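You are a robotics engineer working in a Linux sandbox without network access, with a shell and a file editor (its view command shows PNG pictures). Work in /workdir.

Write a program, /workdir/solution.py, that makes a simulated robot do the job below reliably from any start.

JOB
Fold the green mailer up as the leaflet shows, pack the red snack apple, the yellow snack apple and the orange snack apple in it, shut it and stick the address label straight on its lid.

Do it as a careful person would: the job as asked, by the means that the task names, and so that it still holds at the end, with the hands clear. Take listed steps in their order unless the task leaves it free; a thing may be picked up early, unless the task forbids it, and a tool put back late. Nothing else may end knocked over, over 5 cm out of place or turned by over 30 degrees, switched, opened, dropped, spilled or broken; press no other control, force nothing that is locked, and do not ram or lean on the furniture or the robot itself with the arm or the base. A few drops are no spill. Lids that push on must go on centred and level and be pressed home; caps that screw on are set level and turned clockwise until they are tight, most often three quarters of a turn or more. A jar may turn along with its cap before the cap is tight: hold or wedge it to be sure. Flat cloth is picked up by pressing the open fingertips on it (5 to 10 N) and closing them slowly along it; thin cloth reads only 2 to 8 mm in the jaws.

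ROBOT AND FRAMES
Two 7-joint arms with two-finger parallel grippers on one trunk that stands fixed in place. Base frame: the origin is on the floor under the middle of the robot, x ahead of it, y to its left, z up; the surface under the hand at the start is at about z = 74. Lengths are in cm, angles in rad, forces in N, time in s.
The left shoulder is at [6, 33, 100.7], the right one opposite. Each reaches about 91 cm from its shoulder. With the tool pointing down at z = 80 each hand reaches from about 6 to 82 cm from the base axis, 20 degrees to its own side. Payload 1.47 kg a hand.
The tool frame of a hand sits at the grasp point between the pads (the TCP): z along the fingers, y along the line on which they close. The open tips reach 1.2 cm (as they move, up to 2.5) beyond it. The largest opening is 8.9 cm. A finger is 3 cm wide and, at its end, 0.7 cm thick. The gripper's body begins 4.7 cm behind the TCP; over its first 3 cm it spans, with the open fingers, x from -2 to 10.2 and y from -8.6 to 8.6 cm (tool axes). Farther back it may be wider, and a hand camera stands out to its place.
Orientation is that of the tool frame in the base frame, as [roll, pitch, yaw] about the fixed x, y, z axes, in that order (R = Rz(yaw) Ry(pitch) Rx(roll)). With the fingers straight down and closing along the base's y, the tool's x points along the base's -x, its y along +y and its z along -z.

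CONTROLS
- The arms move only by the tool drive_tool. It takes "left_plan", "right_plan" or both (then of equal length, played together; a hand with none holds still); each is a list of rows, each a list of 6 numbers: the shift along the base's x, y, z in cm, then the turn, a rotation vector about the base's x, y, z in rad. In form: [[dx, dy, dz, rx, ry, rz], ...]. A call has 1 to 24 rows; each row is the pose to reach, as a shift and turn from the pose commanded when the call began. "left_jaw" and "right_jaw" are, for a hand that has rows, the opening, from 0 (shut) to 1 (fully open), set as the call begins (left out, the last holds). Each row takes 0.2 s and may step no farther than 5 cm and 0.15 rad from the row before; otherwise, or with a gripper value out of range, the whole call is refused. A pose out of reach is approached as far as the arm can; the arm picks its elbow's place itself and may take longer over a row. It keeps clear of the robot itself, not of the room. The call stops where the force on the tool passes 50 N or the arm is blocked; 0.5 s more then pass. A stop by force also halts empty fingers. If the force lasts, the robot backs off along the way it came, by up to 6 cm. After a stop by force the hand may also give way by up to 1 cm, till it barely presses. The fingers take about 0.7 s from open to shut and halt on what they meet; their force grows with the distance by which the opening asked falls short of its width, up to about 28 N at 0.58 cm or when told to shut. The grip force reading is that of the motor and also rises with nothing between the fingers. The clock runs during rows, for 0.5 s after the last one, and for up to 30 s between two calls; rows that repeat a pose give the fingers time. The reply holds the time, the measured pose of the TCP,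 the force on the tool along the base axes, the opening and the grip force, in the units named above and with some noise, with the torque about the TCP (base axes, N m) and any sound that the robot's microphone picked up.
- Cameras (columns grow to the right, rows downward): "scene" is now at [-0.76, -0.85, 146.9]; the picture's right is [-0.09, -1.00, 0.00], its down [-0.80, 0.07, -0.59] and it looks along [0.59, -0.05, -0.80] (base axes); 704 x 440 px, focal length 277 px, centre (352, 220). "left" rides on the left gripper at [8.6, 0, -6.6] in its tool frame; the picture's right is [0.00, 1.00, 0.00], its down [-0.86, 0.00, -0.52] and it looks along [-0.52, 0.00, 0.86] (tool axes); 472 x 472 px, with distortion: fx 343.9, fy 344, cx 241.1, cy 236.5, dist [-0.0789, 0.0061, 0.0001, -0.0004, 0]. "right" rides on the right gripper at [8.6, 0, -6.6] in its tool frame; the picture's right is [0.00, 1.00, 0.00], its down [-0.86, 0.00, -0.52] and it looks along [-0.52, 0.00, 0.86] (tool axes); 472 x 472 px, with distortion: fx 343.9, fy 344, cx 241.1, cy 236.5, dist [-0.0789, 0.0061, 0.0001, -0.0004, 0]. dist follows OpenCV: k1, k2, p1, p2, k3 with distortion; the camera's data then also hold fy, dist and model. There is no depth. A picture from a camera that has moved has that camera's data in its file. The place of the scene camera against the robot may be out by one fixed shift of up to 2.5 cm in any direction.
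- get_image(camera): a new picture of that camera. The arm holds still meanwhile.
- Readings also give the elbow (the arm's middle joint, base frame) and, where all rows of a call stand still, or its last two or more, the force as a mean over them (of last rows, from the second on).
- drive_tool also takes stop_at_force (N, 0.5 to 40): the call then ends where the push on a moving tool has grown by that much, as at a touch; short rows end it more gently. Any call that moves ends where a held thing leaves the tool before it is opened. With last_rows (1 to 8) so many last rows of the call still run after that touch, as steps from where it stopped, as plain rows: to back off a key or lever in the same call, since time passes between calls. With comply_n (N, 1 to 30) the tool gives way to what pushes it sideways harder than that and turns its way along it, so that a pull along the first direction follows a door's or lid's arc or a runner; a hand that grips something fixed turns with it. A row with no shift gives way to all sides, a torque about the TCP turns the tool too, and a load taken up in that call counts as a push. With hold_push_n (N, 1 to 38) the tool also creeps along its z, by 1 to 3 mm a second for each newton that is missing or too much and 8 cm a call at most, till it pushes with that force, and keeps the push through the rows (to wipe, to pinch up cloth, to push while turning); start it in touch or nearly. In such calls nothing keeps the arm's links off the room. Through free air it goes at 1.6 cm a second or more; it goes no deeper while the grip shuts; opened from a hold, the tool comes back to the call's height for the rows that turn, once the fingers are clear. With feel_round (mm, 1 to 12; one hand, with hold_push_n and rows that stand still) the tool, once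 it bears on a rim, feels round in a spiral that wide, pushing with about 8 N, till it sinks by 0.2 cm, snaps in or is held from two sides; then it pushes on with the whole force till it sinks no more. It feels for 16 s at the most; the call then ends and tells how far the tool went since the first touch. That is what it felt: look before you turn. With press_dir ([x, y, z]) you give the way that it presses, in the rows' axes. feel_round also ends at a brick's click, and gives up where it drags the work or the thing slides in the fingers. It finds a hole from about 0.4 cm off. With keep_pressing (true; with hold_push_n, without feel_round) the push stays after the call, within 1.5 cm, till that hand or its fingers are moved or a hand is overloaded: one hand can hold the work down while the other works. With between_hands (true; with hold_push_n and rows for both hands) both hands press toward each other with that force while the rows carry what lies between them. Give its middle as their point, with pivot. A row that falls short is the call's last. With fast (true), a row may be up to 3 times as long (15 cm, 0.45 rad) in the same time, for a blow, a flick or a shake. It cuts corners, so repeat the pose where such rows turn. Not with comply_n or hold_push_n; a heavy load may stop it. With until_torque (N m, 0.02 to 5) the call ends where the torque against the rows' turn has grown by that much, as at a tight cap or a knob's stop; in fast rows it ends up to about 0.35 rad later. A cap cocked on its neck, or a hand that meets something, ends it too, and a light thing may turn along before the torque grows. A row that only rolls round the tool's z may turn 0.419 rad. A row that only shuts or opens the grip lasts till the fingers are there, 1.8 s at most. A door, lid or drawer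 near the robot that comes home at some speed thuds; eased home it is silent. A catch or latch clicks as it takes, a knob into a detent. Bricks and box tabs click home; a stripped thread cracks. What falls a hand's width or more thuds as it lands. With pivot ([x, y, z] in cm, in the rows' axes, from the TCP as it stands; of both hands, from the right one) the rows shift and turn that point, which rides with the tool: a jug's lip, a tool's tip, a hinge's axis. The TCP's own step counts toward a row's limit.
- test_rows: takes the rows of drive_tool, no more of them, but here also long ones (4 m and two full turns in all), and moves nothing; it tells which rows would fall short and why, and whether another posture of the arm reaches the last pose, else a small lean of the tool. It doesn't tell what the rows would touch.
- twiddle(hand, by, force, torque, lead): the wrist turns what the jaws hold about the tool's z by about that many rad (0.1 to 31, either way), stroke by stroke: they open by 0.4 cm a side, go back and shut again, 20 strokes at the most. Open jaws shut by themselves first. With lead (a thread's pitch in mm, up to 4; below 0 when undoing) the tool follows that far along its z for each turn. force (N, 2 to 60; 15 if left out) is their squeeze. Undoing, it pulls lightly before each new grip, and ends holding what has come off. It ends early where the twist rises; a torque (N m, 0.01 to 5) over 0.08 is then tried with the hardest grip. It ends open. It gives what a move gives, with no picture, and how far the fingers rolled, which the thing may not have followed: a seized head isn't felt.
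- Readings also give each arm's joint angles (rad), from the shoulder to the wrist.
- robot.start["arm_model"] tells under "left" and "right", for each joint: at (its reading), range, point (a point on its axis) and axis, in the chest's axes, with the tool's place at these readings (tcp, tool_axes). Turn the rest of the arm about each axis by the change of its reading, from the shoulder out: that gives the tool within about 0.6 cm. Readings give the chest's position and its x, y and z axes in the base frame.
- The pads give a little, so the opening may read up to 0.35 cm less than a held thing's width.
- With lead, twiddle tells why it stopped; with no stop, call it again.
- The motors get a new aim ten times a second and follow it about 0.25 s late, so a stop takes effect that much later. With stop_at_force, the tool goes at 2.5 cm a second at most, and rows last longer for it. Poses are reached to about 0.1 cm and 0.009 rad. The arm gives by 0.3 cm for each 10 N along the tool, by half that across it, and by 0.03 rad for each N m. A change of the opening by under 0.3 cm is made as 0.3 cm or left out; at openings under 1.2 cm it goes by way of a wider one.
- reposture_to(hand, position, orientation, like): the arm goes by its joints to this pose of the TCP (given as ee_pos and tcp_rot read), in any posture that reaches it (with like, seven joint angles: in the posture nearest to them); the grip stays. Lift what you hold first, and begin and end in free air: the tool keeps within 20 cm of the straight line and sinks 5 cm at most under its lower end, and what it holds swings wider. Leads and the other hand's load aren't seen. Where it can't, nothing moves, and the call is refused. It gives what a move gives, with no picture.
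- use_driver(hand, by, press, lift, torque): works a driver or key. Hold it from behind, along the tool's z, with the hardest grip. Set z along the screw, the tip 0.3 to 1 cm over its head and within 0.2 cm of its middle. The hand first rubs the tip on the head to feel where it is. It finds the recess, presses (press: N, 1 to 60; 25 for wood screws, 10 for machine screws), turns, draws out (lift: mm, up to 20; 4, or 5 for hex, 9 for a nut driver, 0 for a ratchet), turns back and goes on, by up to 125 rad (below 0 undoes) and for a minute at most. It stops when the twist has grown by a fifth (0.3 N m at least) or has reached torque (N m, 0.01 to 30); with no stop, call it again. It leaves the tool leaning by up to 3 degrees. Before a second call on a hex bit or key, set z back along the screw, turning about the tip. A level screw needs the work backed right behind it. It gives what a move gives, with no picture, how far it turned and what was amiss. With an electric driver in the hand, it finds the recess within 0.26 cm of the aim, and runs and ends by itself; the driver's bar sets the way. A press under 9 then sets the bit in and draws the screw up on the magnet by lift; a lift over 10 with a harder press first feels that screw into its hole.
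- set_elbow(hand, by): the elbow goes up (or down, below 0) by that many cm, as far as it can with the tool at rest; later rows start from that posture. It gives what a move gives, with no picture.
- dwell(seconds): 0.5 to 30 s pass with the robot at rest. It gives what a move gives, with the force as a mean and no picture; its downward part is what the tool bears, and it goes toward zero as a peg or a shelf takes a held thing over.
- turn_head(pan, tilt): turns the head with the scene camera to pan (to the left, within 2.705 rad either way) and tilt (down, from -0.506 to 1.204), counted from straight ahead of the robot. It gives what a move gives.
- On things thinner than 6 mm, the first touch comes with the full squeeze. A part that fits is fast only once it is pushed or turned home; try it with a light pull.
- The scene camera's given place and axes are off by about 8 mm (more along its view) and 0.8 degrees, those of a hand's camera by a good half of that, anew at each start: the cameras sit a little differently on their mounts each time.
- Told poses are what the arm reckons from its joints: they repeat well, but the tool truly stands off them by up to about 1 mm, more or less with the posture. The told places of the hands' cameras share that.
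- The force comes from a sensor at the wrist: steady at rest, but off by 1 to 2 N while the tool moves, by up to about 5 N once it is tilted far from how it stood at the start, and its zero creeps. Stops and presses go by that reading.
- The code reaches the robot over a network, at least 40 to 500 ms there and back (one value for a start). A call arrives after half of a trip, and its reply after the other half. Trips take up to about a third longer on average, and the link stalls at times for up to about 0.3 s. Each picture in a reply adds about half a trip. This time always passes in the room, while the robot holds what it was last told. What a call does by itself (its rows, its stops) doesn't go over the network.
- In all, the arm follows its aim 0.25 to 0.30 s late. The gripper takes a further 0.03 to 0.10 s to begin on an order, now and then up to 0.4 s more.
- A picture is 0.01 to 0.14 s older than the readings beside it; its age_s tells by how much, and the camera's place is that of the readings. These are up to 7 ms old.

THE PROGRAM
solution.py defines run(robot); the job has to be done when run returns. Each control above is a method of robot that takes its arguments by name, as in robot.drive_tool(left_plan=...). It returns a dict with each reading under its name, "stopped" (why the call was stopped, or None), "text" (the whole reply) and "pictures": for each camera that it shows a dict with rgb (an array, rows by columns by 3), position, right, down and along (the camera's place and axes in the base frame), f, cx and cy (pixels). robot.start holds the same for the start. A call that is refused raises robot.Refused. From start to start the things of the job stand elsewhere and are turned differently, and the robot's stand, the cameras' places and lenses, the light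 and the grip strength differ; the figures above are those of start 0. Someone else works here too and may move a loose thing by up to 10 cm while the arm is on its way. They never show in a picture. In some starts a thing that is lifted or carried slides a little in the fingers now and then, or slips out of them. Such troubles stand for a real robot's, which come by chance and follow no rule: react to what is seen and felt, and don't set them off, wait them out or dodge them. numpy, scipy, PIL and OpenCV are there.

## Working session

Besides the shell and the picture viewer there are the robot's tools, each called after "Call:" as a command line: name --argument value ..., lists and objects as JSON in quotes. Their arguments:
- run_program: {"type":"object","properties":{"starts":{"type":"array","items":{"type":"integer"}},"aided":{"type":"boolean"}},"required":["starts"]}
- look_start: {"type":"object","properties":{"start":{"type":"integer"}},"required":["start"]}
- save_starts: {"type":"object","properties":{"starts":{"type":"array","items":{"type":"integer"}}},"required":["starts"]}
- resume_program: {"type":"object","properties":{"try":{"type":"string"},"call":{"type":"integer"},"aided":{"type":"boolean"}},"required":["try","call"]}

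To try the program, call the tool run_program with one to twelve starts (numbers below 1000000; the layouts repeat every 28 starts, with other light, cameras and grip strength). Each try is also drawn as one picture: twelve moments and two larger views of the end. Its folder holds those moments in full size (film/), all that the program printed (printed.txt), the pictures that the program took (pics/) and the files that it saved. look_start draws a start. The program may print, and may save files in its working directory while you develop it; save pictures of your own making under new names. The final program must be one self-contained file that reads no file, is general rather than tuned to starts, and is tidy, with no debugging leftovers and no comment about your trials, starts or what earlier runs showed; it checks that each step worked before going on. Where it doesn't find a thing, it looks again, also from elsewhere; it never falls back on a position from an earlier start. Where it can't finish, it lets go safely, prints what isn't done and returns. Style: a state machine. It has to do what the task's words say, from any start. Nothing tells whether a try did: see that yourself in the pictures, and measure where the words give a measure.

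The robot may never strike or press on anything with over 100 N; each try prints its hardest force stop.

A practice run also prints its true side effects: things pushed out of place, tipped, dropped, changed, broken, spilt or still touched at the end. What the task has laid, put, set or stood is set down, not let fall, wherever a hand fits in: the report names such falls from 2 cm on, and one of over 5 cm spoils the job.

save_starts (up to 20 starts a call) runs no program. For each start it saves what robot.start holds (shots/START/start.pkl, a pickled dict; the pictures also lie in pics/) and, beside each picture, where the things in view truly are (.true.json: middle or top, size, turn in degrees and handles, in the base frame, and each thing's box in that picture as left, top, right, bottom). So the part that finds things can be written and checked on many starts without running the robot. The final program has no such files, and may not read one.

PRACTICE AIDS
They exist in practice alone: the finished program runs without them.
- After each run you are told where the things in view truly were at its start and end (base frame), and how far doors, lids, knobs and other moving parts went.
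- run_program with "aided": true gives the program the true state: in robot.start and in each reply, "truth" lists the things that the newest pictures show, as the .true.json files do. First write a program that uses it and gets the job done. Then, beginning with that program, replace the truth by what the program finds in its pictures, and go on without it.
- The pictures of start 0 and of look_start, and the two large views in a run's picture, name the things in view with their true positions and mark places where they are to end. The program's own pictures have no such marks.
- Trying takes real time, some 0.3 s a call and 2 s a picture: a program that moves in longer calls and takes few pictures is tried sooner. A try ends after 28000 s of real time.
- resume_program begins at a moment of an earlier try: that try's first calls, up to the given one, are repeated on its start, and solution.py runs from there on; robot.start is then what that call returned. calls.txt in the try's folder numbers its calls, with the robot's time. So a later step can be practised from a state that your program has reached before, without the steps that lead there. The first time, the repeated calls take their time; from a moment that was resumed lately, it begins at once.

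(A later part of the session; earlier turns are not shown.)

```bash
cd /workdir; cat src/e_job.py | tail -n +291
```

```text
        for fingers, way in strokes:
            self.stand_aside()
            blank = self.approach(functools.partial(poise_at_notches, self.bot, fingers), self.bot.arms)
            if not blank.near(way[0], 3, 8):
                raise Trouble('the blank is not where it should be')
            steer_blank(self.bot, fingers, blend(blank, way[1]) + way[2:])
            self.eyes.state = placed(self.eyes.state, way[-1])
            self.eyes.track(self.bot.arms)
        if not self.eyes.box.near(self.plan.stations['back wall'], 1.5, 4):
            raise Trouble('the blank did not follow the fingers')

    def back_wall(self):
        if self.angle('back') < 40:
            self.clear_way('back wall')
            hand = self.plan.hands['back wall']
            helper = self.bot.other(hand)
            blank = self.approach(functools.partial(poise_at_tuck, hand, helper), [helper])
            if not blank.near(self.plan.stations['back wall'], 2, 6) and self.angle('back') < 10:
                raise Trouble('the blank has been moved', 'slide')
            self.eyes.foresee(BACK_UP, {'back': 25}, loose=['back'])
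            get_under_tuck(hand, helper, blank, 12.8 + self.room.edge(blank.y) - blank.x)
            sweep_back_wall(hand, helper, blank)
            self.eyes.track([helper])
        self.expect('back', 40, 75)

    def front_wall(self):
        self.clear_way('front wall')
        hand, station = self.plan.hands['front wall'], self.plan.stations['front wall']
        helper = self.bot.other(hand)
        if not self.look(hand, 'front').near(station, 2.5, 6):
            self.hold(hand, station)
            self.let_go()
            self.look(hand, 'front')
        if self.angle('front') < 40:
            pin_base(helper, self.eyes.box, 2.5)
            blank = self.eyes.track([hand])
            self.eyes.foresee({'front': 52}, {'front': 20}, loose=['front'])
            raise_front_wall(hand, blank)
            poise_at_front_wall(hand, blank)
            self.eyes.track([hand])
            self.expect('front', 40, 110)
        for force in (27, 31, 35):
            if self.angle('front') < 88.5:
                blank = self.eyes.box
                self.eyes.foresee(FRONT_UP, {'front': 70}, loose=['front', 'back'])
                pin_base(helper, blank, 4.3)
                poise_at_front_wall(hand, blank)
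                fold_front_wall(hand, helper, blank, force)
                self.look(hand)
        self.expect('front', 84, 110)

    def ears(self, hand):
        box = self.ready(f'{hand.name} ears')
        done, ears = ears_in(hand.side), [('front ear', hand.side), ('back ear', hand.side)]
        self.eyes.foresee(done, {**done, ears[0]: -41}, {**done, ears[1]: 0}, loose=['front'])
        fold_ears(hand, box, self.hold_at[1])
        self.look(hand)
        for ear in ears:
            self.expect(ear, 80, 105)

    def curl(self, hand):
        return self.angle(('top', hand.side)) + self.angle(('inner', hand.side))

    def stand_front_wall(self, hand):
        """A front wall that leans out lifts its ears into the side flap's way."""
        for angle in (86, 88):
            if self.angle('front') < 84.5:
                self.eyes.foresee({'front': angle}, loose=['front'])
                nudge_front_wall(hand, self.eyes.box, angle)
                self.look(hand)

    def flap(self, hand):
        """Raises a side flap and curls it over the ears."""
        side = hand.side
        if self.curl(hand) < 35:
            self.ready(f'{hand.name} flap', 'front')
            self.stand_front_wall(hand)
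            box, hold_at = self.eyes.box, self.hold_at
            self.eyes.foresee({**raised(side), 'back': 88, 'lid': 3}, {**flap(side, 30, 0, 0), 'back': 88, 'lid': 3},
                              loose=[('outer', side), ('inner', side)])
            self.hold_at = (hold_at[0], 89, 2)
            raise_side(hand, self.holder, box, *hold_at)
            self.look(hand)
        if self.curl(hand) < 35:
            raise Trouble('the side flap is not curled')

    def latch(self, hand):
        """Latches the side flap inside the box, where its tabs click into the floor."""
        side, clicks = hand.side, self.bot.clicks
        if self.angle(('outer', side)) < 80:
            self.ready(f'{hand.name} latch', 'front', ('outer', side), ('inner', side))
            self.stand_front_wall(hand)
            hold_at, self.hold_at = self.hold_at, (self.hold_at[0], 89, 2)
            stand_back_wall(self.holder, *hold_at)
            self.eyes.state.update(back=88, lid=3)
            box = self.eyes.track([hand])
            self.eyes.foresee(latched(side), sprung(side), loose=['front'])
            latch_side(hand, box, self.curl(hand) > 78)
            box = self.look(hand)
            for _ in range(2):
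                if self.angle(('outer', side)) > 80:
                    self.eyes.foresee({}, sprung(side))
                    seat_side(hand, box)
                    box = self.look(hand)
                if self.bot.clicks > clicks:
                    break
        self.expect(('outer', side), 85, 95)

    # The states that pack the box and shut it.

    def place(self):
        """Sets the box where it is to be packed, and sees that both sides hold by themselves."""
        self.ready('pack')
        self.stand_aside(self.left)
        self.eyes.foresee({}, sprung(1), sprung(-1), loose=['back'])
        self.look(self.right)
        for arm in self.bot.arms:
            self.expect(('outer', arm.side), 85, 95, f'{arm.name} latch')

    def pack(self):
        """Counts the apples in the box, and puts the next one where there is most room."""
        self.stand_aside(self.left)
        box = self.approach(functools.partial(look_inside, self.right), [self.right])
        packed = [box.local((*apple, 0))[:2] for apple in spot_apples(self.eyes.views[1], self.eyes.state)
                  if self.inside(apple)]
        self.packed = len(packed)
        if self.packed >= 3:
            self.apples = []
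            return None
        self.check_table('pack')
        slot = max(SLOTS, key=lambda slot: min([4.5] + [norm(apple - slot[:2]) for apple in packed]))
        arm = self.pick(min(self.apples, key=lambda apple: norm(apple - box.origin[:2])),
                        slot_pose(box, slot).R, slot[2])
        box = self.approach(lambda box: arm.travel(over_slot(box, slot)), [])
        set_apple_down(self.check_load(), slot_pose(box, slot), 7.5, 0.7)
        self.load = None
        arm.move(over_slot(box, slot))
        return 'pack'

    def wing(self, hand, box):
        hinge = 'wing', hand.side
        self.eyes.foresee({hinge: 95}, {hinge: 45})
        fold_wing(hand, box)
        self.look(hand)
        self.expect(hinge, 80, 110)

    def right_wing(self):
        self.wing(self.right, self.ready('close'))

    def hold_wing(self):
        """Hands the mailer over to the right hand, which holds the lid together with its wing."""
        if self.holder is not self.right:
            grip_wing(self.right, self.look(self.right))
            if self.holder:
                self.let_go()
            self.holder, self.hold_at = self.right, None
            self.eyes.state['wing', 1] = 172
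        if not 0.4 < self.right.gap < 1.2:
            self.let_go()
            raise Trouble('the wing is not between the fingers')
        return self.look(self.left)

    def left_wing(self):
        self.wing(self.left, self.hold_wing())

    def tuck(self):
        box = self.hold_wing()
        self.eyes.foresee(TUCK_CREASED, {'tuck': 30}, loose=['tuck'])
        fold_tuck(self.left, box)
        self.look(self.left)
        self.expect('tuck', 40, 80)

    def crease(self):
        if self.angle('lid') < 15 or self.holder:
            box = self.hold_wing()
            self.eyes.state['wing', 1] = LID_CREASED['wing', 1]
            self.eyes.foresee(LID_CREASED, loose=['lid'])
            self.holder = None
            crease_lid(self.right, box)
            self.look(self.right)
        self.expect('lid', 15, 60)

    def shut(self):
        if self.angle('lid') < 86:
            lookout(self.left, self.eyes.box)
            box = self.look(self.right)
            self.eyes.foresee(SHUT, AJAR, loose=['lid'])
            shut_lid(self.right, self.left, box)
            self.look(self.right)
        self.expect('lid', 86, 105)
        return 'smooth' if self.labelled else None

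    # The states that label it.

    def fit_label(self, label, views):
        state, count = LABEL.fit({**self.eyes.state, **label}, {'x': 1, 'y': 1, 'yaw': 4}, views, 'dark')
        if count < 12:
            raise Trouble('the label does not look as expected')
        return frame_of(state)

    def peel(self):
        self.stand_aside()
        views = [self.eyes.view('scene')]
        label = spot_label(views[0], self.eyes.state)
        if not label:
            raise Trouble('the label is not on its feeder')
        self.room.feeder = frame_of(label)
        if pose := viewpoint(self.left, self.room, self.room.feeder.point(0, 0, FEEDER_TOP), 230, 17):
            self.left.travel(pose, gap=OPEN)
            views.append(self.eyes.view('left'))
        feeder = self.room.feeder = self.fit_label(label, views)
        pinch = self.plan.pinches(self.eyes.box)[0]
        poise_at_label(self.left, feeder, pinch)
        if not self.fit_label(placed({}, feeder), [self.eyes.view('scene'), self.eyes.view('left')]).near(feeder, 1, 5):
            raise Trouble('the feeder has been moved')
        peel_label(self.left, feeder, pinch)
        self.pinch = pinch

    def hanging_label(self, spot):
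        """Looks at the label as it hangs over the lid. Tells how it sits in the fingers and bends, or None."""
        root = ORIGIN.carried(label_grip(Frame(0, 0, 0), self.pinch, 0), self.left.pose)
        views = [self.eyes.view('scene'), self.eyes.view('left')]
        for heading in (25, 100):
            if pose := viewpoint(self.right, self.room, spot.point(0, 0, LID_TOP + 4), heading, 18):
                self.right.travel(pose, gap=0)
                views.append(self.eyes.view('right'))
        spreads = {'x': 0.5, 'y': 0.5, 'yaw': 6, 'droop': 6, 'sag': 5, 'curl': 2}
        state, count = LABEL.fit({**self.eyes.state, **HANGING, 'root': root}, spreads, views, 'card', (24, 14, 8, 4, 3))
        return {key: state[key] for key in HANGING} if count >= 20 else None

    def stick(self):
        if self.labelled:
            return
        spot = label_spot(self.look(self.right))
        hover_label(self.left, spot, self.pinch)
        held = self.hanging_label(spot)
        if not held and self.left.gap < 0.015:
            self.pinch = None
            raise Trouble('the label is not in the fingers', 'peel')
        if not label_spot(self.eyes.track([self.right])).near(spot, 1, 4):
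            raise Trouble('the mailer has been moved')
        pinch, self.pinch, self.labelled = self.pinch, None, True
        lay_label(self.left, self.right, spot, pinch, held or HANGING)

    def smooth(self):
        """Presses the label down all over, and looks at the finished mailer."""
        self.stand_aside(self.left)
        self.eyes.foresee({}, AJAR, loose=['lid'])
        spot = label_spot(self.look(self.right))
        self.expect('lid', 78, 105, 'shut')
        smooth_label(self.right, spot)
        look_inside(self.right, self.eyes.box)
        spot = label_spot(self.eyes.track([self.right]))
        state, count = LABEL.fit(placed({**self.eyes.state, 'root': ORIGIN + (LID_TOP - FEEDER_TOP) * UP}, spot),
                                 {'x': 1, 'y': 1, 'yaw': 5}, self.eyes.views, 'card')
        self.stand_aside()
        if count < 15:
            raise Trouble('the label is not seen on the lid')
        if not frame_of(state).near(spot, 1.5, 4):
            print('The label is not quite straight or not quite in its place.')


def run(robot):
    Job(robot).run()
```

```bash
cd /workdir; cat src/c_moves.py | head -260
```

```text
# ---------------------------------------------------------------- the moves
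# They are written for the right hand in the mailer's frame, and mirrored for the left.

FRONT_HINGE, BACK_HINGE, LID_HINGE = vec(0, -5.9, 0.15), vec(0, 5.9, 0.15), vec(0, 5.9, 7.03)
WALL, LID = 6.88, 11.49


def ray(degrees, end=1):
    """The direction of the back wall, or of the front wall (end -1), raised by that angle."""
    return vec(0, end * cos(degrees), sin(degrees))


def lid_axes(opening):
    """The directions along the lid from its hinge and out of its top."""
    return ray(opening, -1), ray(opening + 90, -1)


def lookout(hand, box):
    """Beside the box and above it, with the camera on it."""
    hand.travel(box.side(hand.side).tip((18, -3, 17), -UP, X), gap=0)


def look_inside(hand, box):
    hand.travel(box.side(hand.side).tip((3, -4.5, 17), -UP, X), gap=0)


# The flat blank slides between two shut fingers set into opposite notches of its outline.

NOTCHES = {'wing': (vec(12.9, 13.2), vec(2.4, 0.6)),
           'tuck': (vec(10.3, 25.05), vec(1.3, 1.0)),
           'flap': (vec(17.1, -6.75), vec(1.3, -1.3))}
CAGES = [(('wing', 1), ('wing', -1)), (('tuck', 1), ('flap', -1)), (('tuck', -1), ('flap', 1))]
Finger = collections.namedtuple('Finger', 'arm notch side camera')


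def in_notch(finger, blank, out=0.0, height=0.0):
    F, (seat, way_out) = blank.side(finger.side), NOTCHES[finger.notch]
    away = (F.point(*seat, 0) - finger.arm.shoulder)[:2]
    lean = np.clip((norm(away) - 68) / 0.42, 0, 14) * (finger.notch == 'wing') * (unit(away) @ F.R[:2, 1] > 0.7)
    return F.tip((*(seat + out * way_out), height + 0.05 + 0.7 * sin(lean)), (0, sin(lean), -cos(lean)),
                 finger.camera * X)


def together(bot, fingers, way, step=3.0, **options):
    """Moves both fingers through a list of (blank, out, height)."""
    return bot.play({finger.arm: finger.arm.line(*[in_notch(finger, *place) for place in way], step=step)
                     for finger in fingers}, **options)


def poise_at_notches(bot, fingers, blank):
    bot.travel({finger.arm: finger.arm.free_route(in_notch(finger, blank, 0.8, 9), gap=0) for finger in fingers}, 0)


def steer_blank(bot, fingers, way):
    together(bot, fingers, [(way[0], 0.8, 2)])
    if together(bot, fingers, [(way[0], 0.8, 0.15)], step=0.4, stop_at_force=8):
        raise Trouble('a finger met something beside the blank')
    together(bot, fingers, [(way[0], 0.7, -0.4), (way[0], 0, -0.4)], step=0.4)
    together(bot, fingers, [(frame, 0, -0.4) for frame in way[1:]], step=5)
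    together(bot, fingers, [(way[-1], 0.2, -0.1), (way[-1], 0.8, 0.1)], step=0.7)
    together(bot, fingers, [(way[-1], 0.8, 9)])


# The back wall: tipping the blank over the table's edge lifts its far end for a finger to get under.

def under_tuck(F, angle, gap, x=6.0, radius=22.0):
    tilt, lean = np.interp(angle, (6, 30, 80, 120), (25, 0, 0, -30)), np.interp(angle, (20, 85), (-15, 25))
    along, normal = ray(min(angle, 100)), ray(min(angle, 100) + 90)
    fingers = (-X * cos(lean) - along * sin(lean)) * cos(tilt) - normal * sin(tilt)
    point = BACK_HINGE + x * X + (radius + (x - 6) * sin(lean)) * ray(angle) - 0.15 * normal
    return F.tip(point, fingers, along, gap, -normal)


def poise_at_tuck(hand, helper, blank):
    F = blank.side(hand.side)
    hand.travel(under_tuck(F, 6, OPEN, 14) + 12 * UP, gap=OPEN)
    helper.travel(F.tip((-7, -13.3, 8), -UP, -Y), gap=0)


def get_under_tuck(hand, helper, blank, overhang):
    F = blank.side(hand.side)
    hand.move(under_tuck(F, 6, OPEN, 14))
    helper.move(F.tip((-7, -13.3, 0.6), -UP, -Y))
    helper.move(F.tip((-7, -13.3, 0.3 - (overhang - 0.8) * sin(15.5)), -UP, -Y), step=0.3)
    hand.move(under_tuck(F, 6, OPEN))
    helper.move(F.tip((-7, -13.3, 1.5), -UP, -Y), step=0.5)
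    helper.move(F.tip((-7, -13.3, 4), -UP, -Y))


def sweep_back_wall(hand, helper, blank):
    F = blank.side(hand.side)
    pin = F.touch((-8, -3, 0.3), UP, (0, 0.6, -0.79), -Y)
    helper.travel(pin + 3 * UP)
    helper.press(pin, 17)
    hand.move(*[under_tuck(F, angle, OPEN) for angle in range(10, 41, 5)])
    hand.move(*[under_tuck(F, angle, 5) for angle in range(45, 130, 4)], gap=5)
    hand.move(*[under_tuck(F, angle, 5) for angle in range(124, 60, -7)], under_tuck(F, 58, 5, 13, 25),
              under_tuck(F, 62, 5, 20, 25))
    helper.move(pin + 3 * UP, pin + F.along(-4, 0, 10))


# The front wall overhangs the table's edge. It is folded nearly flat, as it springs back by half.

def pin_base(helper, blank, y):
    F = blank.side(helper.side)
    pin = F.touch((0, y, 0.3), UP, (-0.8, 0, -1), X)
    if helper.aim and norm(helper.aim.p - pin.p) < 5:
        helper.move(helper.aim + 1.5 * UP)
    else:
        helper.travel(pin + 9 * UP, F.point(16, 2, 20), gap=0)
    helper.press(pin, 19)


def on_front_wall(angle):
    return FRONT_HINGE + 3.2 * X + 5.4 * ray(angle, -1) + 0.15 * ray(angle - 90, -1)


def raise_front_wall(hand, blank):
    F, fingers = blank.side(hand.side), vec(0, sin(18), -cos(18))

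    def ramp(*point):
        return F.tip(vec(*point) - 1.5 * axes(fingers, Y)[:, 0], fingers, Y)

    hand.travel(ramp(3.2, -13.5, 9), gap=0)
    hand.raise_elbow()
    hand.move(ramp(3.2, -13.5, -3), ramp(3.2, -12.55, -3))
    hand.move(ramp(3.2, -11.4, 0.6), ramp(3.2, -10, 3), *[ramp(*on_front_wall(angle)) for angle in range(55, 110, 6)],
              step=0.7)
    hand.move(*[ramp(*on_front_wall(angle)) for angle in (95, 75, 55)], ramp(3.2, -12.5, 6.5), step=1.5)


def over_front_wall(F, angle):
    return F.touch(on_front_wall(angle) - 0.7 * Y, UP, (-0.55, 0, -1), X)


def poise_at_front_wall(hand, blank):
    hand.travel(over_front_wall(blank.side(hand.side), 50) + blank.along(0, -3.5, 4), gap=0)


def fold_front_wall(hand, helper, blank, force):
    F = blank.side(hand.side)
    over, idle = functools.partial(over_front_wall, F), hand.force[2]
    hand.move(over(50) + F.along(0, -3, 0), *[over(angle) for angle in (*range(50, 171, 5), 173)], step=1)
    hand.bear(idle + force)
    hand.move(*[over(angle) for angle in range(166, 59, -10)], over(55) + F.along(0, -1, 6), step=1.5)
    helper.move(helper.aim + 3 * UP, helper.aim + F.along(-6, -2, 12), helper.aim + F.along(-16, -5, 16))


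# From now on one hand holds the mailer by a corner of its lid while the other works.

def lid_grip(hand, box, back, lid):
    along = ray(back + lid)
    return box.side(hand.side).tip(BACK_HINGE + WALL * ray(back) + 7 * X + 9.9 * along,
                                   -X * sin(72) - along * cos(72), along)


def poise_at_lid(hand, box, back, lid):
    hand.travel(lid_grip(hand, box, back, lid).back(11) + 2 * UP, gap=7)


def grip_lid(hand, box, back, lid):
    grip = lid_grip(hand, box, back, lid)
    hand.move(grip.back(7), grip)
    hand.grip(0)


def leave_lid(hand):
    hand.grip(4)
    hand.move(hand.aim.back(9), hand.aim.back(13) + 3 * UP)


def stand_back_wall(holder, box, back, lid):
    """Brings the back wall upright, presses the base down and keeps the lid out of the side flap's way."""
    idle = holder.force[2]
    holder.move(*[lid_grip(holder, box, back + share * (89 - back), lid + share * (8 - lid))
                  for share in np.linspace(0, 1, 7)[1:]], step=1.5)
    holder.bear(idle + 10)
    hinge = box.point(*(BACK_HINGE + WALL * ray(89)))
    holder.move(holder.aim.turned(hinge, rot(box.along(1, 0, 0), -6)), turn=0.04)


def low(F, *point):
    """The shut fingers reaching in from the side."""
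    return F.tip(point, (-sin(53), 0.12, -cos(53)), -Y)


def on_flap(F, hinge, along, outward, fingers, off):
    """The side of the shut fingertips against the outer face of a panel."""
    R = axes(fingers, -Y)
    half = 1.5 * abs(R[:, 0] @ outward) + 0.7 * abs(R[:, 1] @ outward)
    return F.tip(hinge + along + (0.15 + half + off) * outward, fingers, -Y)


def on_ear(F, end, wall, ear, off=0.0):
    normal = ray(wall + 90, end)
    rise = np.interp(ear, (0, 45), (3.2, 3.8)) if end > 0 else 2.0
    skew = 0.0 if end > 0 else np.interp(ear, (40, 130), (0, -0.15))
    return on_flap(F, vec(10, 5.9 * end, 0.15) + rise * ray(wall, end), 3.8 * (X * cos(ear) + normal * sin(ear)),
                   X * sin(ear) - normal * cos(ear), vec(-sin(53), skew, -cos(53)), off)


def flatten(hand, pose_at, squeeze):
    """Folds an ear or a wing flat against its panel, so that it springs back to a right angle."""
    hand.move(*[pose_at(angle) for angle in (*range(0, 166, 15), 177)], step=1.4)
    hand.move(pose_at(180, -squeeze), step=0.4, stop_at_force=5)
    hand.move(*[pose_at(angle) for angle in (165, 140, 115, 90, 70)])


def fold_ears(hand, box, back):
    F = box.side(hand.side)
    hand.travel(low(F, 17, -13, 12), gap=0)
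    hand.move(low(F, 13, -12.8, 2.2), low(F, 13.2, -9, 2.2))
    flatten(hand, functools.partial(on_ear, F, -1, 90), 0.6)
    hand.move(low(F, 18, -1, 6), low(F, 18.5, 11.5, 4.5), low(F, 13.6, 11.2, 1.4))
    flatten(hand, functools.partial(on_ear, F, 1, back), 0.3)
    hand.move(low(F, 19, 2, 8), low(F, 20, -2, 14))


def nudge_front_wall(hand, box, angle):
    F = box.side(hand.side)
    hand.travel(low(F, 14, -11, 12), gap=0)
    hand.move(low(F, 7, -10.5, 5.5))
    hand.move(low(F, 7, -7.55 - 5.35 * sin(90 - angle), 5.5), step=0.6)
    hand.move(low(F, 7, -10.5, 5.5), low(F, 15, -11, 14))


def raise_side(hand, holder, box, station, back, lid):
    """Gets under the side flap while the holder lifts the box, and curls it over the ears."""
    F, grip = box.side(hand.side), lid_grip(holder, station, back, lid)
    hand.travel(low(F, 26.5, 0, 11), gap=0)
    holder.move(grip + 4.3 * UP, step=1.5)
    hand.move(low(F, 26.5, 0, 1), low(F, 23.6, 0, 1))
    if holder.move(grip, step=0.5, stop_at_force=9):
        holder.grip(1.5)
        holder.move(grip)
        holder.grip(0)
    stand_back_wall(holder, station, back, lid)
    arc = [(10.75 + radius * cos(angle), 0.15 + radius * sin(angle)) for radius, angle in (
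        (12.9, 15), (12.8, 27), (12.4, 38), (12, 50), (12, 62), (12, 74), (12, 83), (12, 88.5))]
    hand.move(*[low(F, x, -1, z) for x, z in arc + [(10, 12.2), (8.3, 11.6), (6.5, 9.9), (5.7, 8.3)]], step=1.4)
    hand.move(low(F, 5.7, -1, 6.3), step=1, stop_at_force=15)
    hand.move(low(F, 6.5, -1.5, 11), low(F, 11, -1.5, 15), low(F, 18, -1.5, 17))


def latch_side(hand, box, sprung_back):
    """Rolls the side flap down inside the box with one finger and squeezes the double wall home.
    A flap that has sprung back lies like a roof over the ears; then the outer finger leads and sets it upright."""
    F = box.side(hand.side)

    def straddle(x, z, gap, tilt=0):
        return F.tip((x, tilt / 12 - 1, z), (-sin(tilt), 0, -cos(tilt)), (-sin(1.6 * tilt), -cos(1.6 * tilt), 0),
                     gap, -X)

    if sprung_back:
        hand.travel(straddle(11, 16, 7.5, 18), gap=7.5)
        hand.move(straddle(10.2, 10.5, 7.5, 18))
        strokes = [(7.5, [straddle(x, z, 7.5, 18) for x, z in ((9.85, 7.4), (8, 7.3), (6, 6.7))]),
                   (5.8, [straddle(5.8, 6.4, 5.8, 9), straddle(5.5, 5.3, 5.8)])]
```

```bash
cd /workdir; cat src/c_moves.py | tail -n +261
```

```text
    else:
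        hand.travel(straddle(18, 17, 6.5), gap=6.5)
        hand.move(straddle(16, 10.5, 6.5), straddle(12, 9.8, 6.5))
        strokes = [(6.5, [straddle(x, z, 6.5) for x, z in ((9.2, 9.4), (7.2, 8.2), (6.1, 6.4), (6, 5.3))])]
    strokes += [(gap, [straddle(10.7 - gap, z, gap)]) for gap, z in ((5.5, 4.4), (4.7, 3.4), (4.0, 2.2), (3.8, 0.9))]
    for gap, poses in strokes:
        if hand.move(*poses, gap=gap, step=0.7, stop_at_force=20):
            hand.move(hand.aim + 10 * UP, gap=6.5)
            raise Trouble('the side flap does not roll in')
    for gap in (3.0, 2.3, 1.6):
        hand.move(straddle(10.6 - gap, 0.95, gap), gap=gap)
    hand.move(straddle(10, 1.0, 0), gap=0)
    hand.move(straddle(10, 0.65, 0), step=0.2)
    hand.grip(4)
    hand.move(hand.aim + 10 * UP, hand.aim + F.along(8, -3, 16))


def seat_side(hand, box):
    """Presses on top of the double wall, so that its tabs go into their slots."""
    F = box.side(hand.side)
    hand.travel(F.tip((9.4, -1, 11), -UP, -Y), gap=0)
    hand.move(F.tip((9.4, -1, 8), -UP, -Y))
    hand.move(F.tip((9.4, -1, 6.4), -UP, -Y), step=0.2, stop_at_force=14)
    hand.move(F.tip((9.4, -1, 10), -UP, -Y), F.tip((16, -2, 16), -UP, -Y))


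# The apples.

SLOTS = [(-4.4, 2.0, 0.0), (3.8, 2.0, 0.0), (-0.3, -1.9, 0.6)]


def around_apple(centre, R, off=0.0):
    return Pose(centre + R[:, 2] * (0.9 - tip_reach(2 * APPLE)) + off * R[:, 0], R)


def apple_grips(arm, apple, tool, off=0.0, leans=(0, 10, 20, 30)):
    """Poses round an apple on the table, with the tool's tilt kept as far as may be."""
    centre = vec(*apple, TABLE + APPLE)
    away = centre - arm.shoulder
    twist = math.degrees(math.atan2(-away[1], -away[0]) - math.atan2(tool[1, 0], tool[0, 0]))
    for lean, heading in itertools.product(leans, (*range(60, 301, 30), 30, 330)):
        yield around_apple(centre, rot(np.cross(away, UP), lean) @ rot(UP, twist - arm.side * heading) @ tool, off)


def take_apple(hand, grip):
    hand.move(grip.back(6))
    if hand.move(grip, step=0.5, stop_at_force=7):
        raise Trouble('a finger came down on the apple')
    hand.grip(0)
    hand.move(grip + 1.5 * UP, grip + 11 * UP)


def set_apple_down(hand, put, start, play):
    """Lowers the apple till it stands, and opens the jaws by that much play."""
    hand.move(put.back(start))
    hand.move(put.back(1), put + -0.3 * UP, step=0.4, stop_at_force=4)
    if hand.pose.p[2] > put.p[2] + 2:
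        hand.move(put.back(9))
        raise Trouble('something is under the apple')
    hand.grip(min(OPEN, hand.gap + play))
    hand.move(put.back(7.5))


def slot_pose(box, slot):
    x, y, off = slot
    R = axes(box.along(0.05 * x, 0.17 if y > 0 else 0.06, -1), box.along(0, -1, 0))
    return around_apple(box.point(x, y, APPLE + 0.3), R, off)


def over_slot(box, slot):
    return Pose(box.point(slot[0], -5, 14), slot_pose(box, slot).R)


# The lid: its wings, its tuck flap and its own hinge are creased first.

def on_wing(F, angle, off=0.0):
    fingers = vec(-sin(60), np.interp(angle, (40, 130), (0, 0.15)), -cos(60))
    along = np.interp(angle, (0, 90, 180), (4.8, 4.0, 4.8)) * vec(cos(angle), -sin(angle), 0)
    return on_flap(F, LID_HINGE + vec(9.2, 0, 5.8), along, vec(sin(angle), cos(angle), 0), fingers, off)


def fold_wing(hand, box):
    F = box.side(hand.side)
    hand.travel(on_wing(F, 0, 2) + F.along(6, 0, 3), gap=0)
    hand.move(on_wing(F, 0, 2), on_wing(F, 0, 0.5))
    flatten(hand, functools.partial(on_wing, F), 0.3)
    hand.move(on_wing(F, 70) + F.along(5, 0, 2))


def wing_grip(F, opening, x=6.2, gap=0.6, behind=0.0):
    along, normal = lid_axes(opening)
    return F.tip(LID_HINGE + x * X + 8 * along + (0.15 + behind) * normal, -X * sin(80) - along * cos(80), -along,
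                 gap, normal)


def grip_wing(hand, box):
    """Pinches the folded wing flat against the upright lid."""
    F = box.side(hand.side)
    hand.travel(wing_grip(F, 90, 15, 5.4, 0.8) + 2 * UP, gap=5.4)
    hand.move(wing_grip(F, 90, 11, 5.4, 0.8), wing_grip(F, 90, 6.2, 5.4, 0.8), step=1.3)
    for gap in (4.2, 3.0, 1.8):
        hand.move(wing_grip(F, 90, 6.2, gap, 0.3), gap=gap)
    hand.move(wing_grip(F, 90), gap=0)


def fold_tuck(hand, box):
    F = box.side(hand.side)

    def on_tuck(angle, off=0.0):
        along, normal = lid_axes(90 - angle)
        point = LID_HINGE + vec(3.5, 0, LID) + np.interp(angle, (0, 60), (5.0, 4.6)) * along + (0.15 + off) * normal
        return F.touch(point, normal, (-sin(45), -0.1, -cos(45)), Y)

    hand.travel(on_tuck(0, 2) + F.along(3, 0, 5), F.point(17, 3, 27))
    hand.move(on_tuck(0, 2), on_tuck(0, 0.5))
    hand.move(*[on_tuck(angle) for angle in (*range(0, 91, 15), 103, 115)], step=1.4)
    hand.move(*[on_tuck(angle) for angle in (90, 65, 40)], on_tuck(40) + F.along(12, 0, 4))


def crease_lid(hand, box):
    F = box.side(hand.side)
    hand.move(*[wing_grip(F, opening) for opening in (*range(80, 29, -10), 40, 50, 60)], step=1.2)
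    for gap in (1.8, 3.0, 4.0):
        hand.move(wing_grip(F, 60, 6.2, gap, 0.4), gap=gap)
    hand.move(wing_grip(F, 60, 14, 4.0, 0.4), wing_grip(F, 60, 18, 4.0, 0.4) + 5 * UP, step=2)


def shut_lid(hand, helper, box):
    """One finger bears on the lid and the other steers the tuck flap in, while the helper backs the box."""
    F, gap = box.side(hand.side), 7.0

    def backstop(off):
        return box.side(helper.side).touch((1, 6.15 + off, 5.4), Y, (-0.8, -0.35, -0.5), Y)

    def on_tuck(opening, tuck, radius):
        along, normal = lid_axes(opening - tuck)
        return LID_HINGE + LID * lid_axes(opening)[0] + radius * along + 0.15 * normal

    def cap(opening, tuck, sink=0.0):
        far, near = [(on_tuck(opening, tuck, radius) + gap * Y - LID_HINGE) @ lid_axes(opening)[1] - 0.15
                     for radius in (5.6, 4.6)]
        radius = min(4.6, 5.6 + far / (near - far)) if tuck > 80 else 4.6
        return F.tip(on_tuck(opening, tuck, radius) + X - sink * UP, -UP, X, gap, -Y)

    def thumb(opening, sink):
        return F.tip(LID_HINGE + X + 4.6 * lid_axes(opening)[0] + (0.17 - sink) * UP, -UP, X, 8.5, Y)

    helper.travel(backstop(4) + F.along(-5, 0, 9), gap=0)
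    helper.move(backstop(2), backstop(0))
    hand.travel(cap(62, 50) + 5 * UP, F.point(16, -2, 24), gap=gap)
    hand.move(cap(62, 50), cap(55, 62), cap(47, 70), cap(42, 82), cap(41, 94), cap(41, 105), cap(38, 114, 0.1), step=1.2)
    hand.move(cap(32, 113, 0.3), cap(25, 109, 0.5), cap(19, 105, 0.6), step=0.7)
    hand.move(thumb(17, 0.5), gap=8.5, step=0.3)
    hand.move(thumb(9, 0.5), thumb(2, 0.5), step=0.3)
    hand.move(hand.aim + 2.5 * UP, F.tip((1, -3.8, 10.5), -UP, X, 8.5, Y))
    hand.move(F.tip((1, -3.8, 6.3), -UP, X, 8.5, Y), step=0.3, stop_at_force=8)
    hand.move(hand.aim + 4 * UP, hand.aim + F.along(6, 0, 10))
    helper.move(backstop(3) + F.along(-3, 0, 8), backstop(3) + F.along(-12, -3, 12))


# The label is peeled off by a front corner and rolled onto the lid from its far edge.

LID_TOP = 7.2
HANGING = {'x': 0, 'y': 0, 'yaw': 0, 'droop': -19, 'sag': -11, 'curl': -3}
Pinch = collections.namedtuple('Pinch', 'heading camera')
PINCHES = [Pinch(55, 1), Pinch(65, 1), Pinch(45, 1), Pinch(55, -1), Pinch(45, -1), Pinch(35, 1)]


def label_grip(label, pinch, bend=30):
    along = ray(-bend)
    point = vec(-2.7, -1.7, FEEDER_TOP) - (1.3 + 1.5 * sin(pinch.heading)) * along
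    return label.tip(point, X * sin(pinch.heading) + along * cos(pinch.heading),
                     pinch.camera * (X * cos(pinch.heading) - along * sin(pinch.heading)))


def poise_at_label(hand, label, pinch):
    hand.travel(label_grip(label, pinch) + label.along(-2, -6, 8), gap=4.4)


def peel_label(hand, label, pinch):
    grip = label_grip(label, pinch)
    hand.move(grip + label.along(-1, -4, 2.5), grip + label.along(0, -3, 1.2))
    hand.move(grip, step=1)
    hand.grip(0)
    if all(hand.move(grip + label.along(1.5, 1, 2.5), step=0.35, stop_at_force=20) for _ in range(3)):
        raise Trouble('the label does not come off')
    hand.move(grip + label.along(2, 0, 13))


def label_spot(box):
    return Frame(*box.point(1.8, 0.15, 0)[:2], box.yaw)


def rolled_out(spot, pinch, held, share):
    """The hand's pose with the label's far corner in its place: the label hangs at share 0 and lies at share 1."""
    def far_corner(state):
        R, shift = LABEL.frames(state)[-1]
        return Pose(R @ vec(5, 5, 0) + shift, R)

    up = far_corner(held).R.T @ ray(100)
    tilt = rot(np.cross(up, UP), (1 - share) * math.degrees(math.acos(up[2])))
    shape = {**held, **{hinge: (1 - share) * held[hinge] for hinge in ('droop', 'sag', 'curl')}}
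    shape['droop'] += 36 * share
    shape['sag'] += 8 * share
    return label_grip(Frame(0, 0, 0), pinch, 0).carried(
        far_corner(shape), Pose(spot.point(5, 5, LID_TOP - 0.2 + 0.4 * share), spot.R @ tilt))


def hover_label(hand, spot, pinch):
    hover = rolled_out(spot, pinch, HANGING, 0) + spot.along(-1, -1.5, 3.2)
    hand.travel(hover + 6 * UP)
    hand.move(hover)


def on_label(spot, x, y, height, lean=0):
    return spot.tip((x, y, LID_TOP + height), (-sin(lean), 0, -cos(lean)), X)


def dab(hand, spot, x, y):
    hand.move(on_label(spot, x, y, 0.7), step=2)
    hand.move(on_label(spot, x, y, -1), step=0.25, stop_at_force=3)
    hand.move(hand.aim + 0.9 * UP)


def lay_label(hand, helper, spot, pinch, held):
    """Rolls the label on. The helper holds it down while the fingers, which stick to it, draw off."""
    way = [rolled_out(spot, pinch, held, share) for share in np.linspace(0, 1, 9)]
    hand.move(way[0] + 2.5 * UP, *3 * [way[0] + 1.2 * UP], step=1)
    hand.move(*way, step=0.4, turn=0.04)
    helper.travel(on_label(spot, 3.3, 3.3, 5), gap=0)
    for x, y in ((3.3, 3.3), (0.3, 3.3), (3.3, 0.3)):
        dab(helper, spot, x, y)
    helper.move(on_label(spot, 1.9, 1.2, 1.2, 8))
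    helper.press(on_label(spot, 1.9, 1.2, 0.2, 8), 7)
    hand.grip(1.6)
    hand.move(hand.aim + spot.along(-2, -2.5, 1.2), step=0.8)
    hand.move(hand.aim + spot.along(-10, -3, 12))
    helper.move(helper.aim + 3 * UP, helper.aim + spot.along(6, 0, 9))


def smooth_label(hand, spot):
    hand.travel(on_label(spot, 3.3, 3.3, 2.5), gap=0)
    for x, y in ((1, 1), (0, 1), (-1, 1), (-1, 0), (0, 0), (1, 0), (1, -1), (0, -1), (-1, -1)):
        dab(hand, spot, 3.3 * x, 3.3 * y)
    hand.move(hand.aim + 3 * UP, hand.aim + spot.along(10, 0, 14))
```

```bash
cd /workdir; cat src/d_plan.py
```

```text
# ---------------------------------------------------------------- planning
# The shapes are the angles at which the hinges come to rest after each piece of work.

BACK_UP = {'back': 54}
FRONT_UP = {'front': 92, ('front ear', 1): -41, ('front ear', -1): -41}
TUCK_CREASED = {'tuck': 57}
LID_CREASED = {'lid': 28, ('wing', 1): 103}
AJAR = {'lid': 48, 'tuck': 60}
SHUT = {'back': 90, 'lid': 92, 'tuck': 88, ('wing', 1): 103}
PIVOT = vec(0, 7, 0)
FLAT = MAILER.surface({'x': 0, 'y': 0, 'yaw': 0}) - TABLE * UP
MARGIN = 1.0


def ears_in(side):
    return {('front ear', side): 92, ('back ear', side): 95, 'front': 82}


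def flap(side, outer, top, inner):
    return {('outer', side): outer, ('top', side): top, ('inner', side): inner}


def raised(side):
    return flap(side, 50, 52, 7)


def sprung(side):
    return flap(side, 51, 44, 58)


def latched(side):
    return {**flap(side, 90, 85, 95), 'back': 88, 'front': 88}


def aside(arm):
    """Out of the way of the work and of the head's view."""
    return Pose((37, -38 * arm.side, 115), axes(-UP, X))


def apart(first, second):
    return cKDTree(first).query(second)[0].min()


def viewpoint(arm, room, target, heading, height):
    """A pose from which the hand's camera looks down at a target from about that side, or None."""
    for drop, turn in itertools.product((0, 4, 8), (0, 20, -20, 40, -40)):
        side = vec(cos(heading + turn), sin(heading + turn), 0) * vec(1, -arm.side, 0)
        pose = Pose(target + (height - drop) * (UP + 0.6 * side) - 4.6 * side, axes(-UP, side))
        if room.clearance(hand_points(pose, OPEN)) > 5 and arm.kinematics.follows([pose]):
            return pose
    return None


class Understudy:
    """Stands in for an arm while work is rehearsed, and notes where the hand would go."""

    force = np.zeros(3)

    def __init__(self, arm):
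        self.side, self.kinematics = arm.side, arm.kinematics
        self.aim, self.gap, self.ways, self.points = None, 0.0, [], []

    def travel(self, goal, *via, gap=None):
        self.aim = goal
        self.ways.append([])
        self.move(goal, gap=gap)

    def move(self, *way, gap=None, **options):
        self.grip(gap)
        for pose in way:
            self.points += [hand_points(step, self.gap) for step in self.aim.steps_to(pose, 2, 0.2)]
            self.ways[-1].append(pose)
            self.aim = pose

    def grip(self, gap):
        self.gap = self.gap if gap is None else gap

    def press(self, pose, force):
        self.move(pose)

    def bear(self, force):
        pass

    def raise_elbow(self):
        pass


class Rehearsal:
    """The room and the reach that a piece of work takes, wherever the mailer lies."""

    def __init__(self, work, hand, other, shape):
        self.hand, self.arms, box = hand, [Understudy(hand), Understudy(other)], Frame(0, 0, 0)
        work(*self.arms, box)
        self.mailer = box.local(MAILER.surface(placed(shape, box)))
        points = box.local(np.concatenate([points for arm in self.arms for points in arm.points]))
        self.points = np.r_[self.mailer, np.unique((points * 1.5).round(), axis=0) / 1.5]

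    def footprint(self, box):
        return self.points @ box.R.T + box.origin

    def within_reach(self, box, spare):
        shift = vec(box.x, box.y, 0)
        return all(arm.kinematics.follows([pose.turned(TABLE * UP, box.R) + shift for pose in way], spare)
                   for arm in self.arms for way in arm.ways)


def holding(work, back, hand_over=False):
    """The work of one hand, together with the other one's hold on the lid, which it may take over afterward."""
    def both(hand, holder, box):
        for arm in (holder, hand) if hand_over else (holder,):
            poise_at_lid(arm, box, back, 0)
            grip_lid(arm, box, back, 0)
        work(hand, holder, box)
    return both


def back_wall_work(hand, helper, blank):
    poise_at_tuck(hand, helper, blank)
    get_under_tuck(hand, helper, blank, 4.8)
    sweep_back_wall(hand, helper, blank)


def front_wall_work(hand, helper, blank):
    pin_base(helper, blank, 2.5)
    raise_front_wall(hand, blank)
    poise_at_front_wall(hand, blank)
    fold_front_wall(hand, helper, blank, 26)
    holder = hand if hand.side < 0 else helper
    poise_at_lid(holder, blank, BACK_UP['back'], 0)
    grip_lid(holder, blank, BACK_UP['back'], 0)


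def ear_work(hand, holder, box):
    fold_ears(hand, box, BACK_UP['back'])


def flap_work(hand, holder, box):
    nudge_front_wall(hand, box, 86)
    raise_side(hand, holder, box, box, 60, 0)


def latch_work(hand, holder, box):
    latch_side(hand, box, False)


def side_work(hand, holder, box):
    flap_work(hand, holder, box)
    latch_work(hand, holder, box)


def packing_work(hand, holder, box):
    for slot in SLOTS:
        hand.travel(over_slot(box, slot), gap=OPEN)
        hand.move(slot_pose(box, slot))


def closing_work(hand, other, box):
    fold_wing(hand, box)
    grip_wing(hand, box)
    fold_wing(other, box)
    fold_tuck(other, box)
    crease_lid(hand, box)
    shut_lid(hand, other, box)


def sticking_work(hand, helper, box, pinch):
    hover_label(hand, label_spot(box), pinch)
    lay_label(hand, helper, label_spot(box), pinch, HANGING)
    smooth_label(helper, label_spot(box))


def label_work(pinch):
    def work(hand, other, box):
        closing_work(hand, other, box)
        for turn in (-3, 3):
            sticking_work(other, hand, Frame(box.x, box.y, box.yaw + turn), pinch)
    return work


class Plan:
    """Where the mailer is to lie for each stage, so that the arms reach it and touch nothing else."""

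    def __init__(self, bot, room):
        self.bot, self.room, self.stations, self.hands, self.zones = bot, room, {}, {}, {'slide': None}
        self.lay_out('slide', None)

    def lay_out(self, stage, box):
        """Plans the stages from this one on, for a mailer that lies there now."""
        left, right = self.bot.arms
        self.done = list(itertools.takewhile(lambda name: name != stage, self.zones))
        self.last, self.shape = box, {}
        self.add('back wall', self.edge_places(), (back_wall_work, right, 0), (back_wall_work, left, 6))
        self.shape.update(BACK_UP)
        self.add('front wall', self.edge_places(), (front_wall_work, left, 0), (front_wall_work, right, 3))
        self.shape.update(FRONT_UP)
        for hand in (right, left):
            self.add(f'{hand.name} ears', self.work_places(hand), (holding(ear_work, 54, hand is right), hand, 0))
            self.shape.update(ears_in(hand.side))
        for hand in (left, right):
            self.add(f'{hand.name} flap', self.work_places(hand), (holding(side_work, self.shape['back']), hand, 0),
                     (holding(flap_work, self.shape['back']), hand, 12))
            self.shape.update(raised(hand.side), back=88)
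            self.add(f'{hand.name} latch', self.work_places(hand), (holding(latch_work, 88, hand is left), hand, 0))
            self.shape.update(latched(hand.side))
        self.add('pack', self.work_places(right), (holding(packing_work, 88), right, 0))
        self.add('close', self.work_places(None, -100), *[
            (holding(label_work(pinch), 88), right, 4 * rank) for rank, pinch in enumerate(self.pinches()[:3])])

    def edge_places(self):
        """Places with the front wall beyond the table's edge, each with how ill it suits."""
        return [(Frame(self.room.edge(y) + inset, y, -90), 0.3 * abs(y) + 2 * abs(inset - 8))
                for y in range(-34, 9, 2) for inset in (8, 7, 6, 5)]

    def work_places(self, hand, best_yaw=-90):
        middle = -4.5 + 4.5 * hand.side if hand else -5
        nearest = self.room.edge(0) + 7.5
        return [(Frame(x, y, yaw), 0.6 * abs(x - 48) + 0.2 * abs(y - middle) + 0.4 * abs(yaw - best_yaw))
                for x in sorted({max(x, nearest) for x in (39, 42, 45, 48, 51, 54)})
                for y in range(-40, 11, 2) for yaw in (-90, -100, -80, -110, -70)]

    def add(self, stage, places, *ways):
        """Picks the best place, and the best of the ways to do a stage: its work, its hand and a handicap."""
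        if stage in self.done:
            return
        choices = []
        for work, hand, handicap in ways:
            rehearsal = Rehearsal(work, hand, self.bot.other(hand), self.shape)
            for box, cost in places:
                room = self.room.clearance(rehearsal.footprint(box))
                if room >= MARGIN:
                    shift = 0 if self.last is None or box.near(self.last, 0.1, 0.1) else 3
                    choices += [(handicap + cost + shift + 2 * max(0, 2.5 - room) + strain, rehearsal, box, spare)
                                for strain, spare in ((0, 0.13), (5, 0.05))]
        for _, rehearsal, box, spare in sorted(choices, key=lambda choice: choice[0]):
            way = [frame.point(0, 0, 0) + rehearsal.mailer @ frame.R.T for frame in blend(self.last or box, box)]
            if self.room.clearance(np.concatenate(way)) >= MARGIN / 2 and rehearsal.within_reach(box, spare):
                self.stations[stage], self.hands[stage], self.last = box, rehearsal.hand, box
                self.zones[stage] = low_part(np.concatenate([rehearsal.footprint(box), *way]))
                return
        raise Trouble(f'there is no room for the {stage}')

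    def pinches(self, box=None):
        """The ways to pinch the label that the left arm reaches at the feeder and over the box, the easiest first."""
        def strain(pinch):
            hand, helper = Understudy(self.bot.left), Understudy(self.bot.right)
            poise_at_label(hand, self.room.feeder, pinch)
            peel_label(hand, self.room.feeder, pinch)
            if box:
                sticking_work(hand, helper, box, pinch)
            return leading(not all(hand.kinematics.follows(way, spare) for way in hand.ways)
                           for spare in (0.15, 0.09, 0.03))

        strains = {pinch: strain(pinch) for pinch in PINCHES}
        if min(strains.values()) == 3:
            raise Trouble('the label is out of reach')
        return sorted((pinch for pinch in PINCHES if strains[pinch] < 3), key=strains.get)

    def slide(self, blank):
        """Finds strokes that bring the flat blank to the table's edge."""
        enough = min(MARGIN, self.room.clearance(swept([blank])) - 0.3)
        for way in self.ways_to_edge(blank, enough):
            if self.room.clearance(swept(way)) >= enough and (strokes := self.strokes_along(way)):
                hands = [hand_points(in_notch(finger, frame, 1), 0)
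                         for fingers, frames in strokes for finger in fingers for frame in frames]
                self.zones['slide'] = low_part(np.concatenate([swept(way), *hands]))
                return strokes
        raise Trouble('there is no room to turn the blank')

    def ways_to_edge(self, blank, enough):
        """Straight ways, ways with a turn in a free place, and at last winding ones."""
        goal, edge = self.stations['back wall'], self.room.edge(0)
        turn = signed(goal.yaw - blank.yaw)
        ends = [Frame(goal.x, goal.y, blank.yaw + way) for way in (turn, turn - math.copysign(360, turn))
                if abs(way) < 250]
        places = list(itertools.product(np.arange(edge + 8, edge + 33, 3), range(-30, 13, 3)))
        yield from sorted([blend(blank, end) for end in ends] + [
            blend(blank, around(*place, blank.yaw), around(*place, end.yaw), end)
            for end in ends for place in places], key=len)
        for turn, end in itertools.product((3, 1.5, 4.5, 2), ends):
            yield from self.winding_way(blank, end, enough, vec(0.84, 0.84, turn))

    def winding_way(self, blank, end, enough, step):
        """Searches step by step, in x, y and yaw, for a way out of a tight spot."""
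        first, last = (vec(*frame.point(*PIVOT)[:2], frame.yaw) for frame in (blank, end))
        queue, seen = [(0, 0, (0, 0, 0), [])], set()
        while queue and len(seen) < 20000:
            _, cost, cell, way = heapq.heappop(queue)
            way = way + [around(*(first + step * cell))]
            if (room := self.room.clearance(swept(way[-1:]))) < enough:
                continue
            if np.abs((last - first) / step - cell).max() < 1:
                yield way + [end]
                return
            for move in itertools.product((-1, 0, 1), repeat=3):
                if (ahead := tuple(np.add(cell, move))) not in seen:
                    seen.add(ahead)
                    spent = cost + norm(move) + 0.5 * max(0, 3 - room)
                    heapq.heappush(queue, (spent + 2 * norm((last - first) / step - ahead), spent, ahead, way))

    def strokes_along(self, way):
        """Splits a way into stretches, each with a pair of fingers that can steer the blank along it."""
        strokes = []
        while len(way) > 1:
            lasts = functools.cache(functools.partial(self.steers, way))
            pairs = [[Finger(arm, *notch, camera * notch[1]) for arm, notch, camera in zip(arms, cage, cameras)]
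                     for cage in CAGES for arms in itertools.permutations(self.bot.arms)
                     for cameras in itertools.product((1, -1), repeat=2)]
            count, fingers = 0, None
            for pair in pairs:
                if count < len(way) and min(map(lasts, pair)) > count:
                    clear = leading(hands_apart(pair, frame) for frame in way[:min(map(lasts, pair))])
                    count, fingers = max((count, fingers), (clear, pair), key=lambda choice: choice[0])
            if count < min(4, len(way)):
                return None
            strokes.append((fingers, way[:count]))
            way = way[count - 1:]
        return strokes

    def steers(self, way, finger):
        """For how many frames of a way a finger can stay in its notch and leave it. Once off the table, it stays off."""
        inside = np.array([in_notch(finger, frame).p[0] for frame in way]) - self.room.edge(0)
        least = np.minimum.accumulate(inside)
        clear = leading(min(self.room.clearance(hand_points(in_notch(finger, frame, out), 0)) for out in (0, 1))
                        >= MARGIN / 2 for frame in way[:leading((least > -0.5) | (inside < least + 0.3))])
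        return clear and finger.arm.kinematics.passes([in_notch(finger, frame, 0.8, 8) for frame in way[:clear]])

    def free_stages(self, apple, stage):
        """For how many stages from this one on an apple is out of the way."""
        stages = list(self.zones)
        return leading(self.zones[name].query(apple)[0] > APPLE + 1.5 for name in stages[stages.index(stage):])

    def parking_places(self, apple, others, stage):
        """Free places on the table, first those that are near and stay out of the way the longest."""
        places, shoulder = [], self.bot.right.shoulder[:2]
        for x, y in itertools.product(np.arange(5, 50, 2), np.arange(5, 110, 2)):
            place = vec(self.room.edge(apple[1]) + x, self.room.right + y)
            reach, stages = norm(place - shoulder), self.free_stages(place, stage)
            if (stages and 28 < reach < 70 and all(norm(place - other) > 8 for other in others)
                    and self.room.clearance(vec(*place, TABLE + APPLE)[None]) > 6):
                crowded = max(0, 7 - min(x, y)) + max(0, reach - 60) + max(0, 7 - self.zones[stage].query(place)[0])
                places.append((norm(place - apple) + 4 * crowded - 30 * stages, place))
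        return [place for _, place in sorted(places, key=lambda choice: choice[0])]


def leading(checks):
    return sum(1 for _ in itertools.takewhile(bool, checks))


def low_part(points):
    """What would meet an apple on the table, seen from above."""
    return cKDTree(points[points[:, 2] < TABLE + 2 * APPLE + 1.5, :2])


def swept(way):
    return np.concatenate([FLAT @ frame.R.T + frame.origin for frame in way])


def around(x, y, yaw):
    """The blank's frame with the middle of the sheet at a point."""
    return Frame(*Frame(x, y, yaw).point(*-PIVOT)[:2], yaw)


def blend(*frames):
    """Small steps through these frames, turning about the middle of the sheet."""
    way = [frames[0]]
    for start, end in zip(frames, frames[1:]):
        first, last = (vec(*frame.point(*PIVOT)[:2], frame.yaw) for frame in (start, end))
        count = math.ceil(max(norm((last - first)[:2]) / 1.2, abs(last[2] - first[2]) / 3) - 1e-6)
        way += [around(*step) for step in np.linspace(first, last, count + 1)[1:]]
    return way


def hands_apart(fingers, blank):
    """Whether the hands, and the arms seen from above, keep clear of each other."""
    poses = [in_notch(finger, blank) for finger in fingers]
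    arms = [np.linspace(finger.arm.shoulder, pose.p, 15)[:, :2] for finger, pose in zip(fingers, poses)]
    return apart(*arms) > 17 and apart(*(hand_points(pose, 0) for pose in poses)) > 8
```

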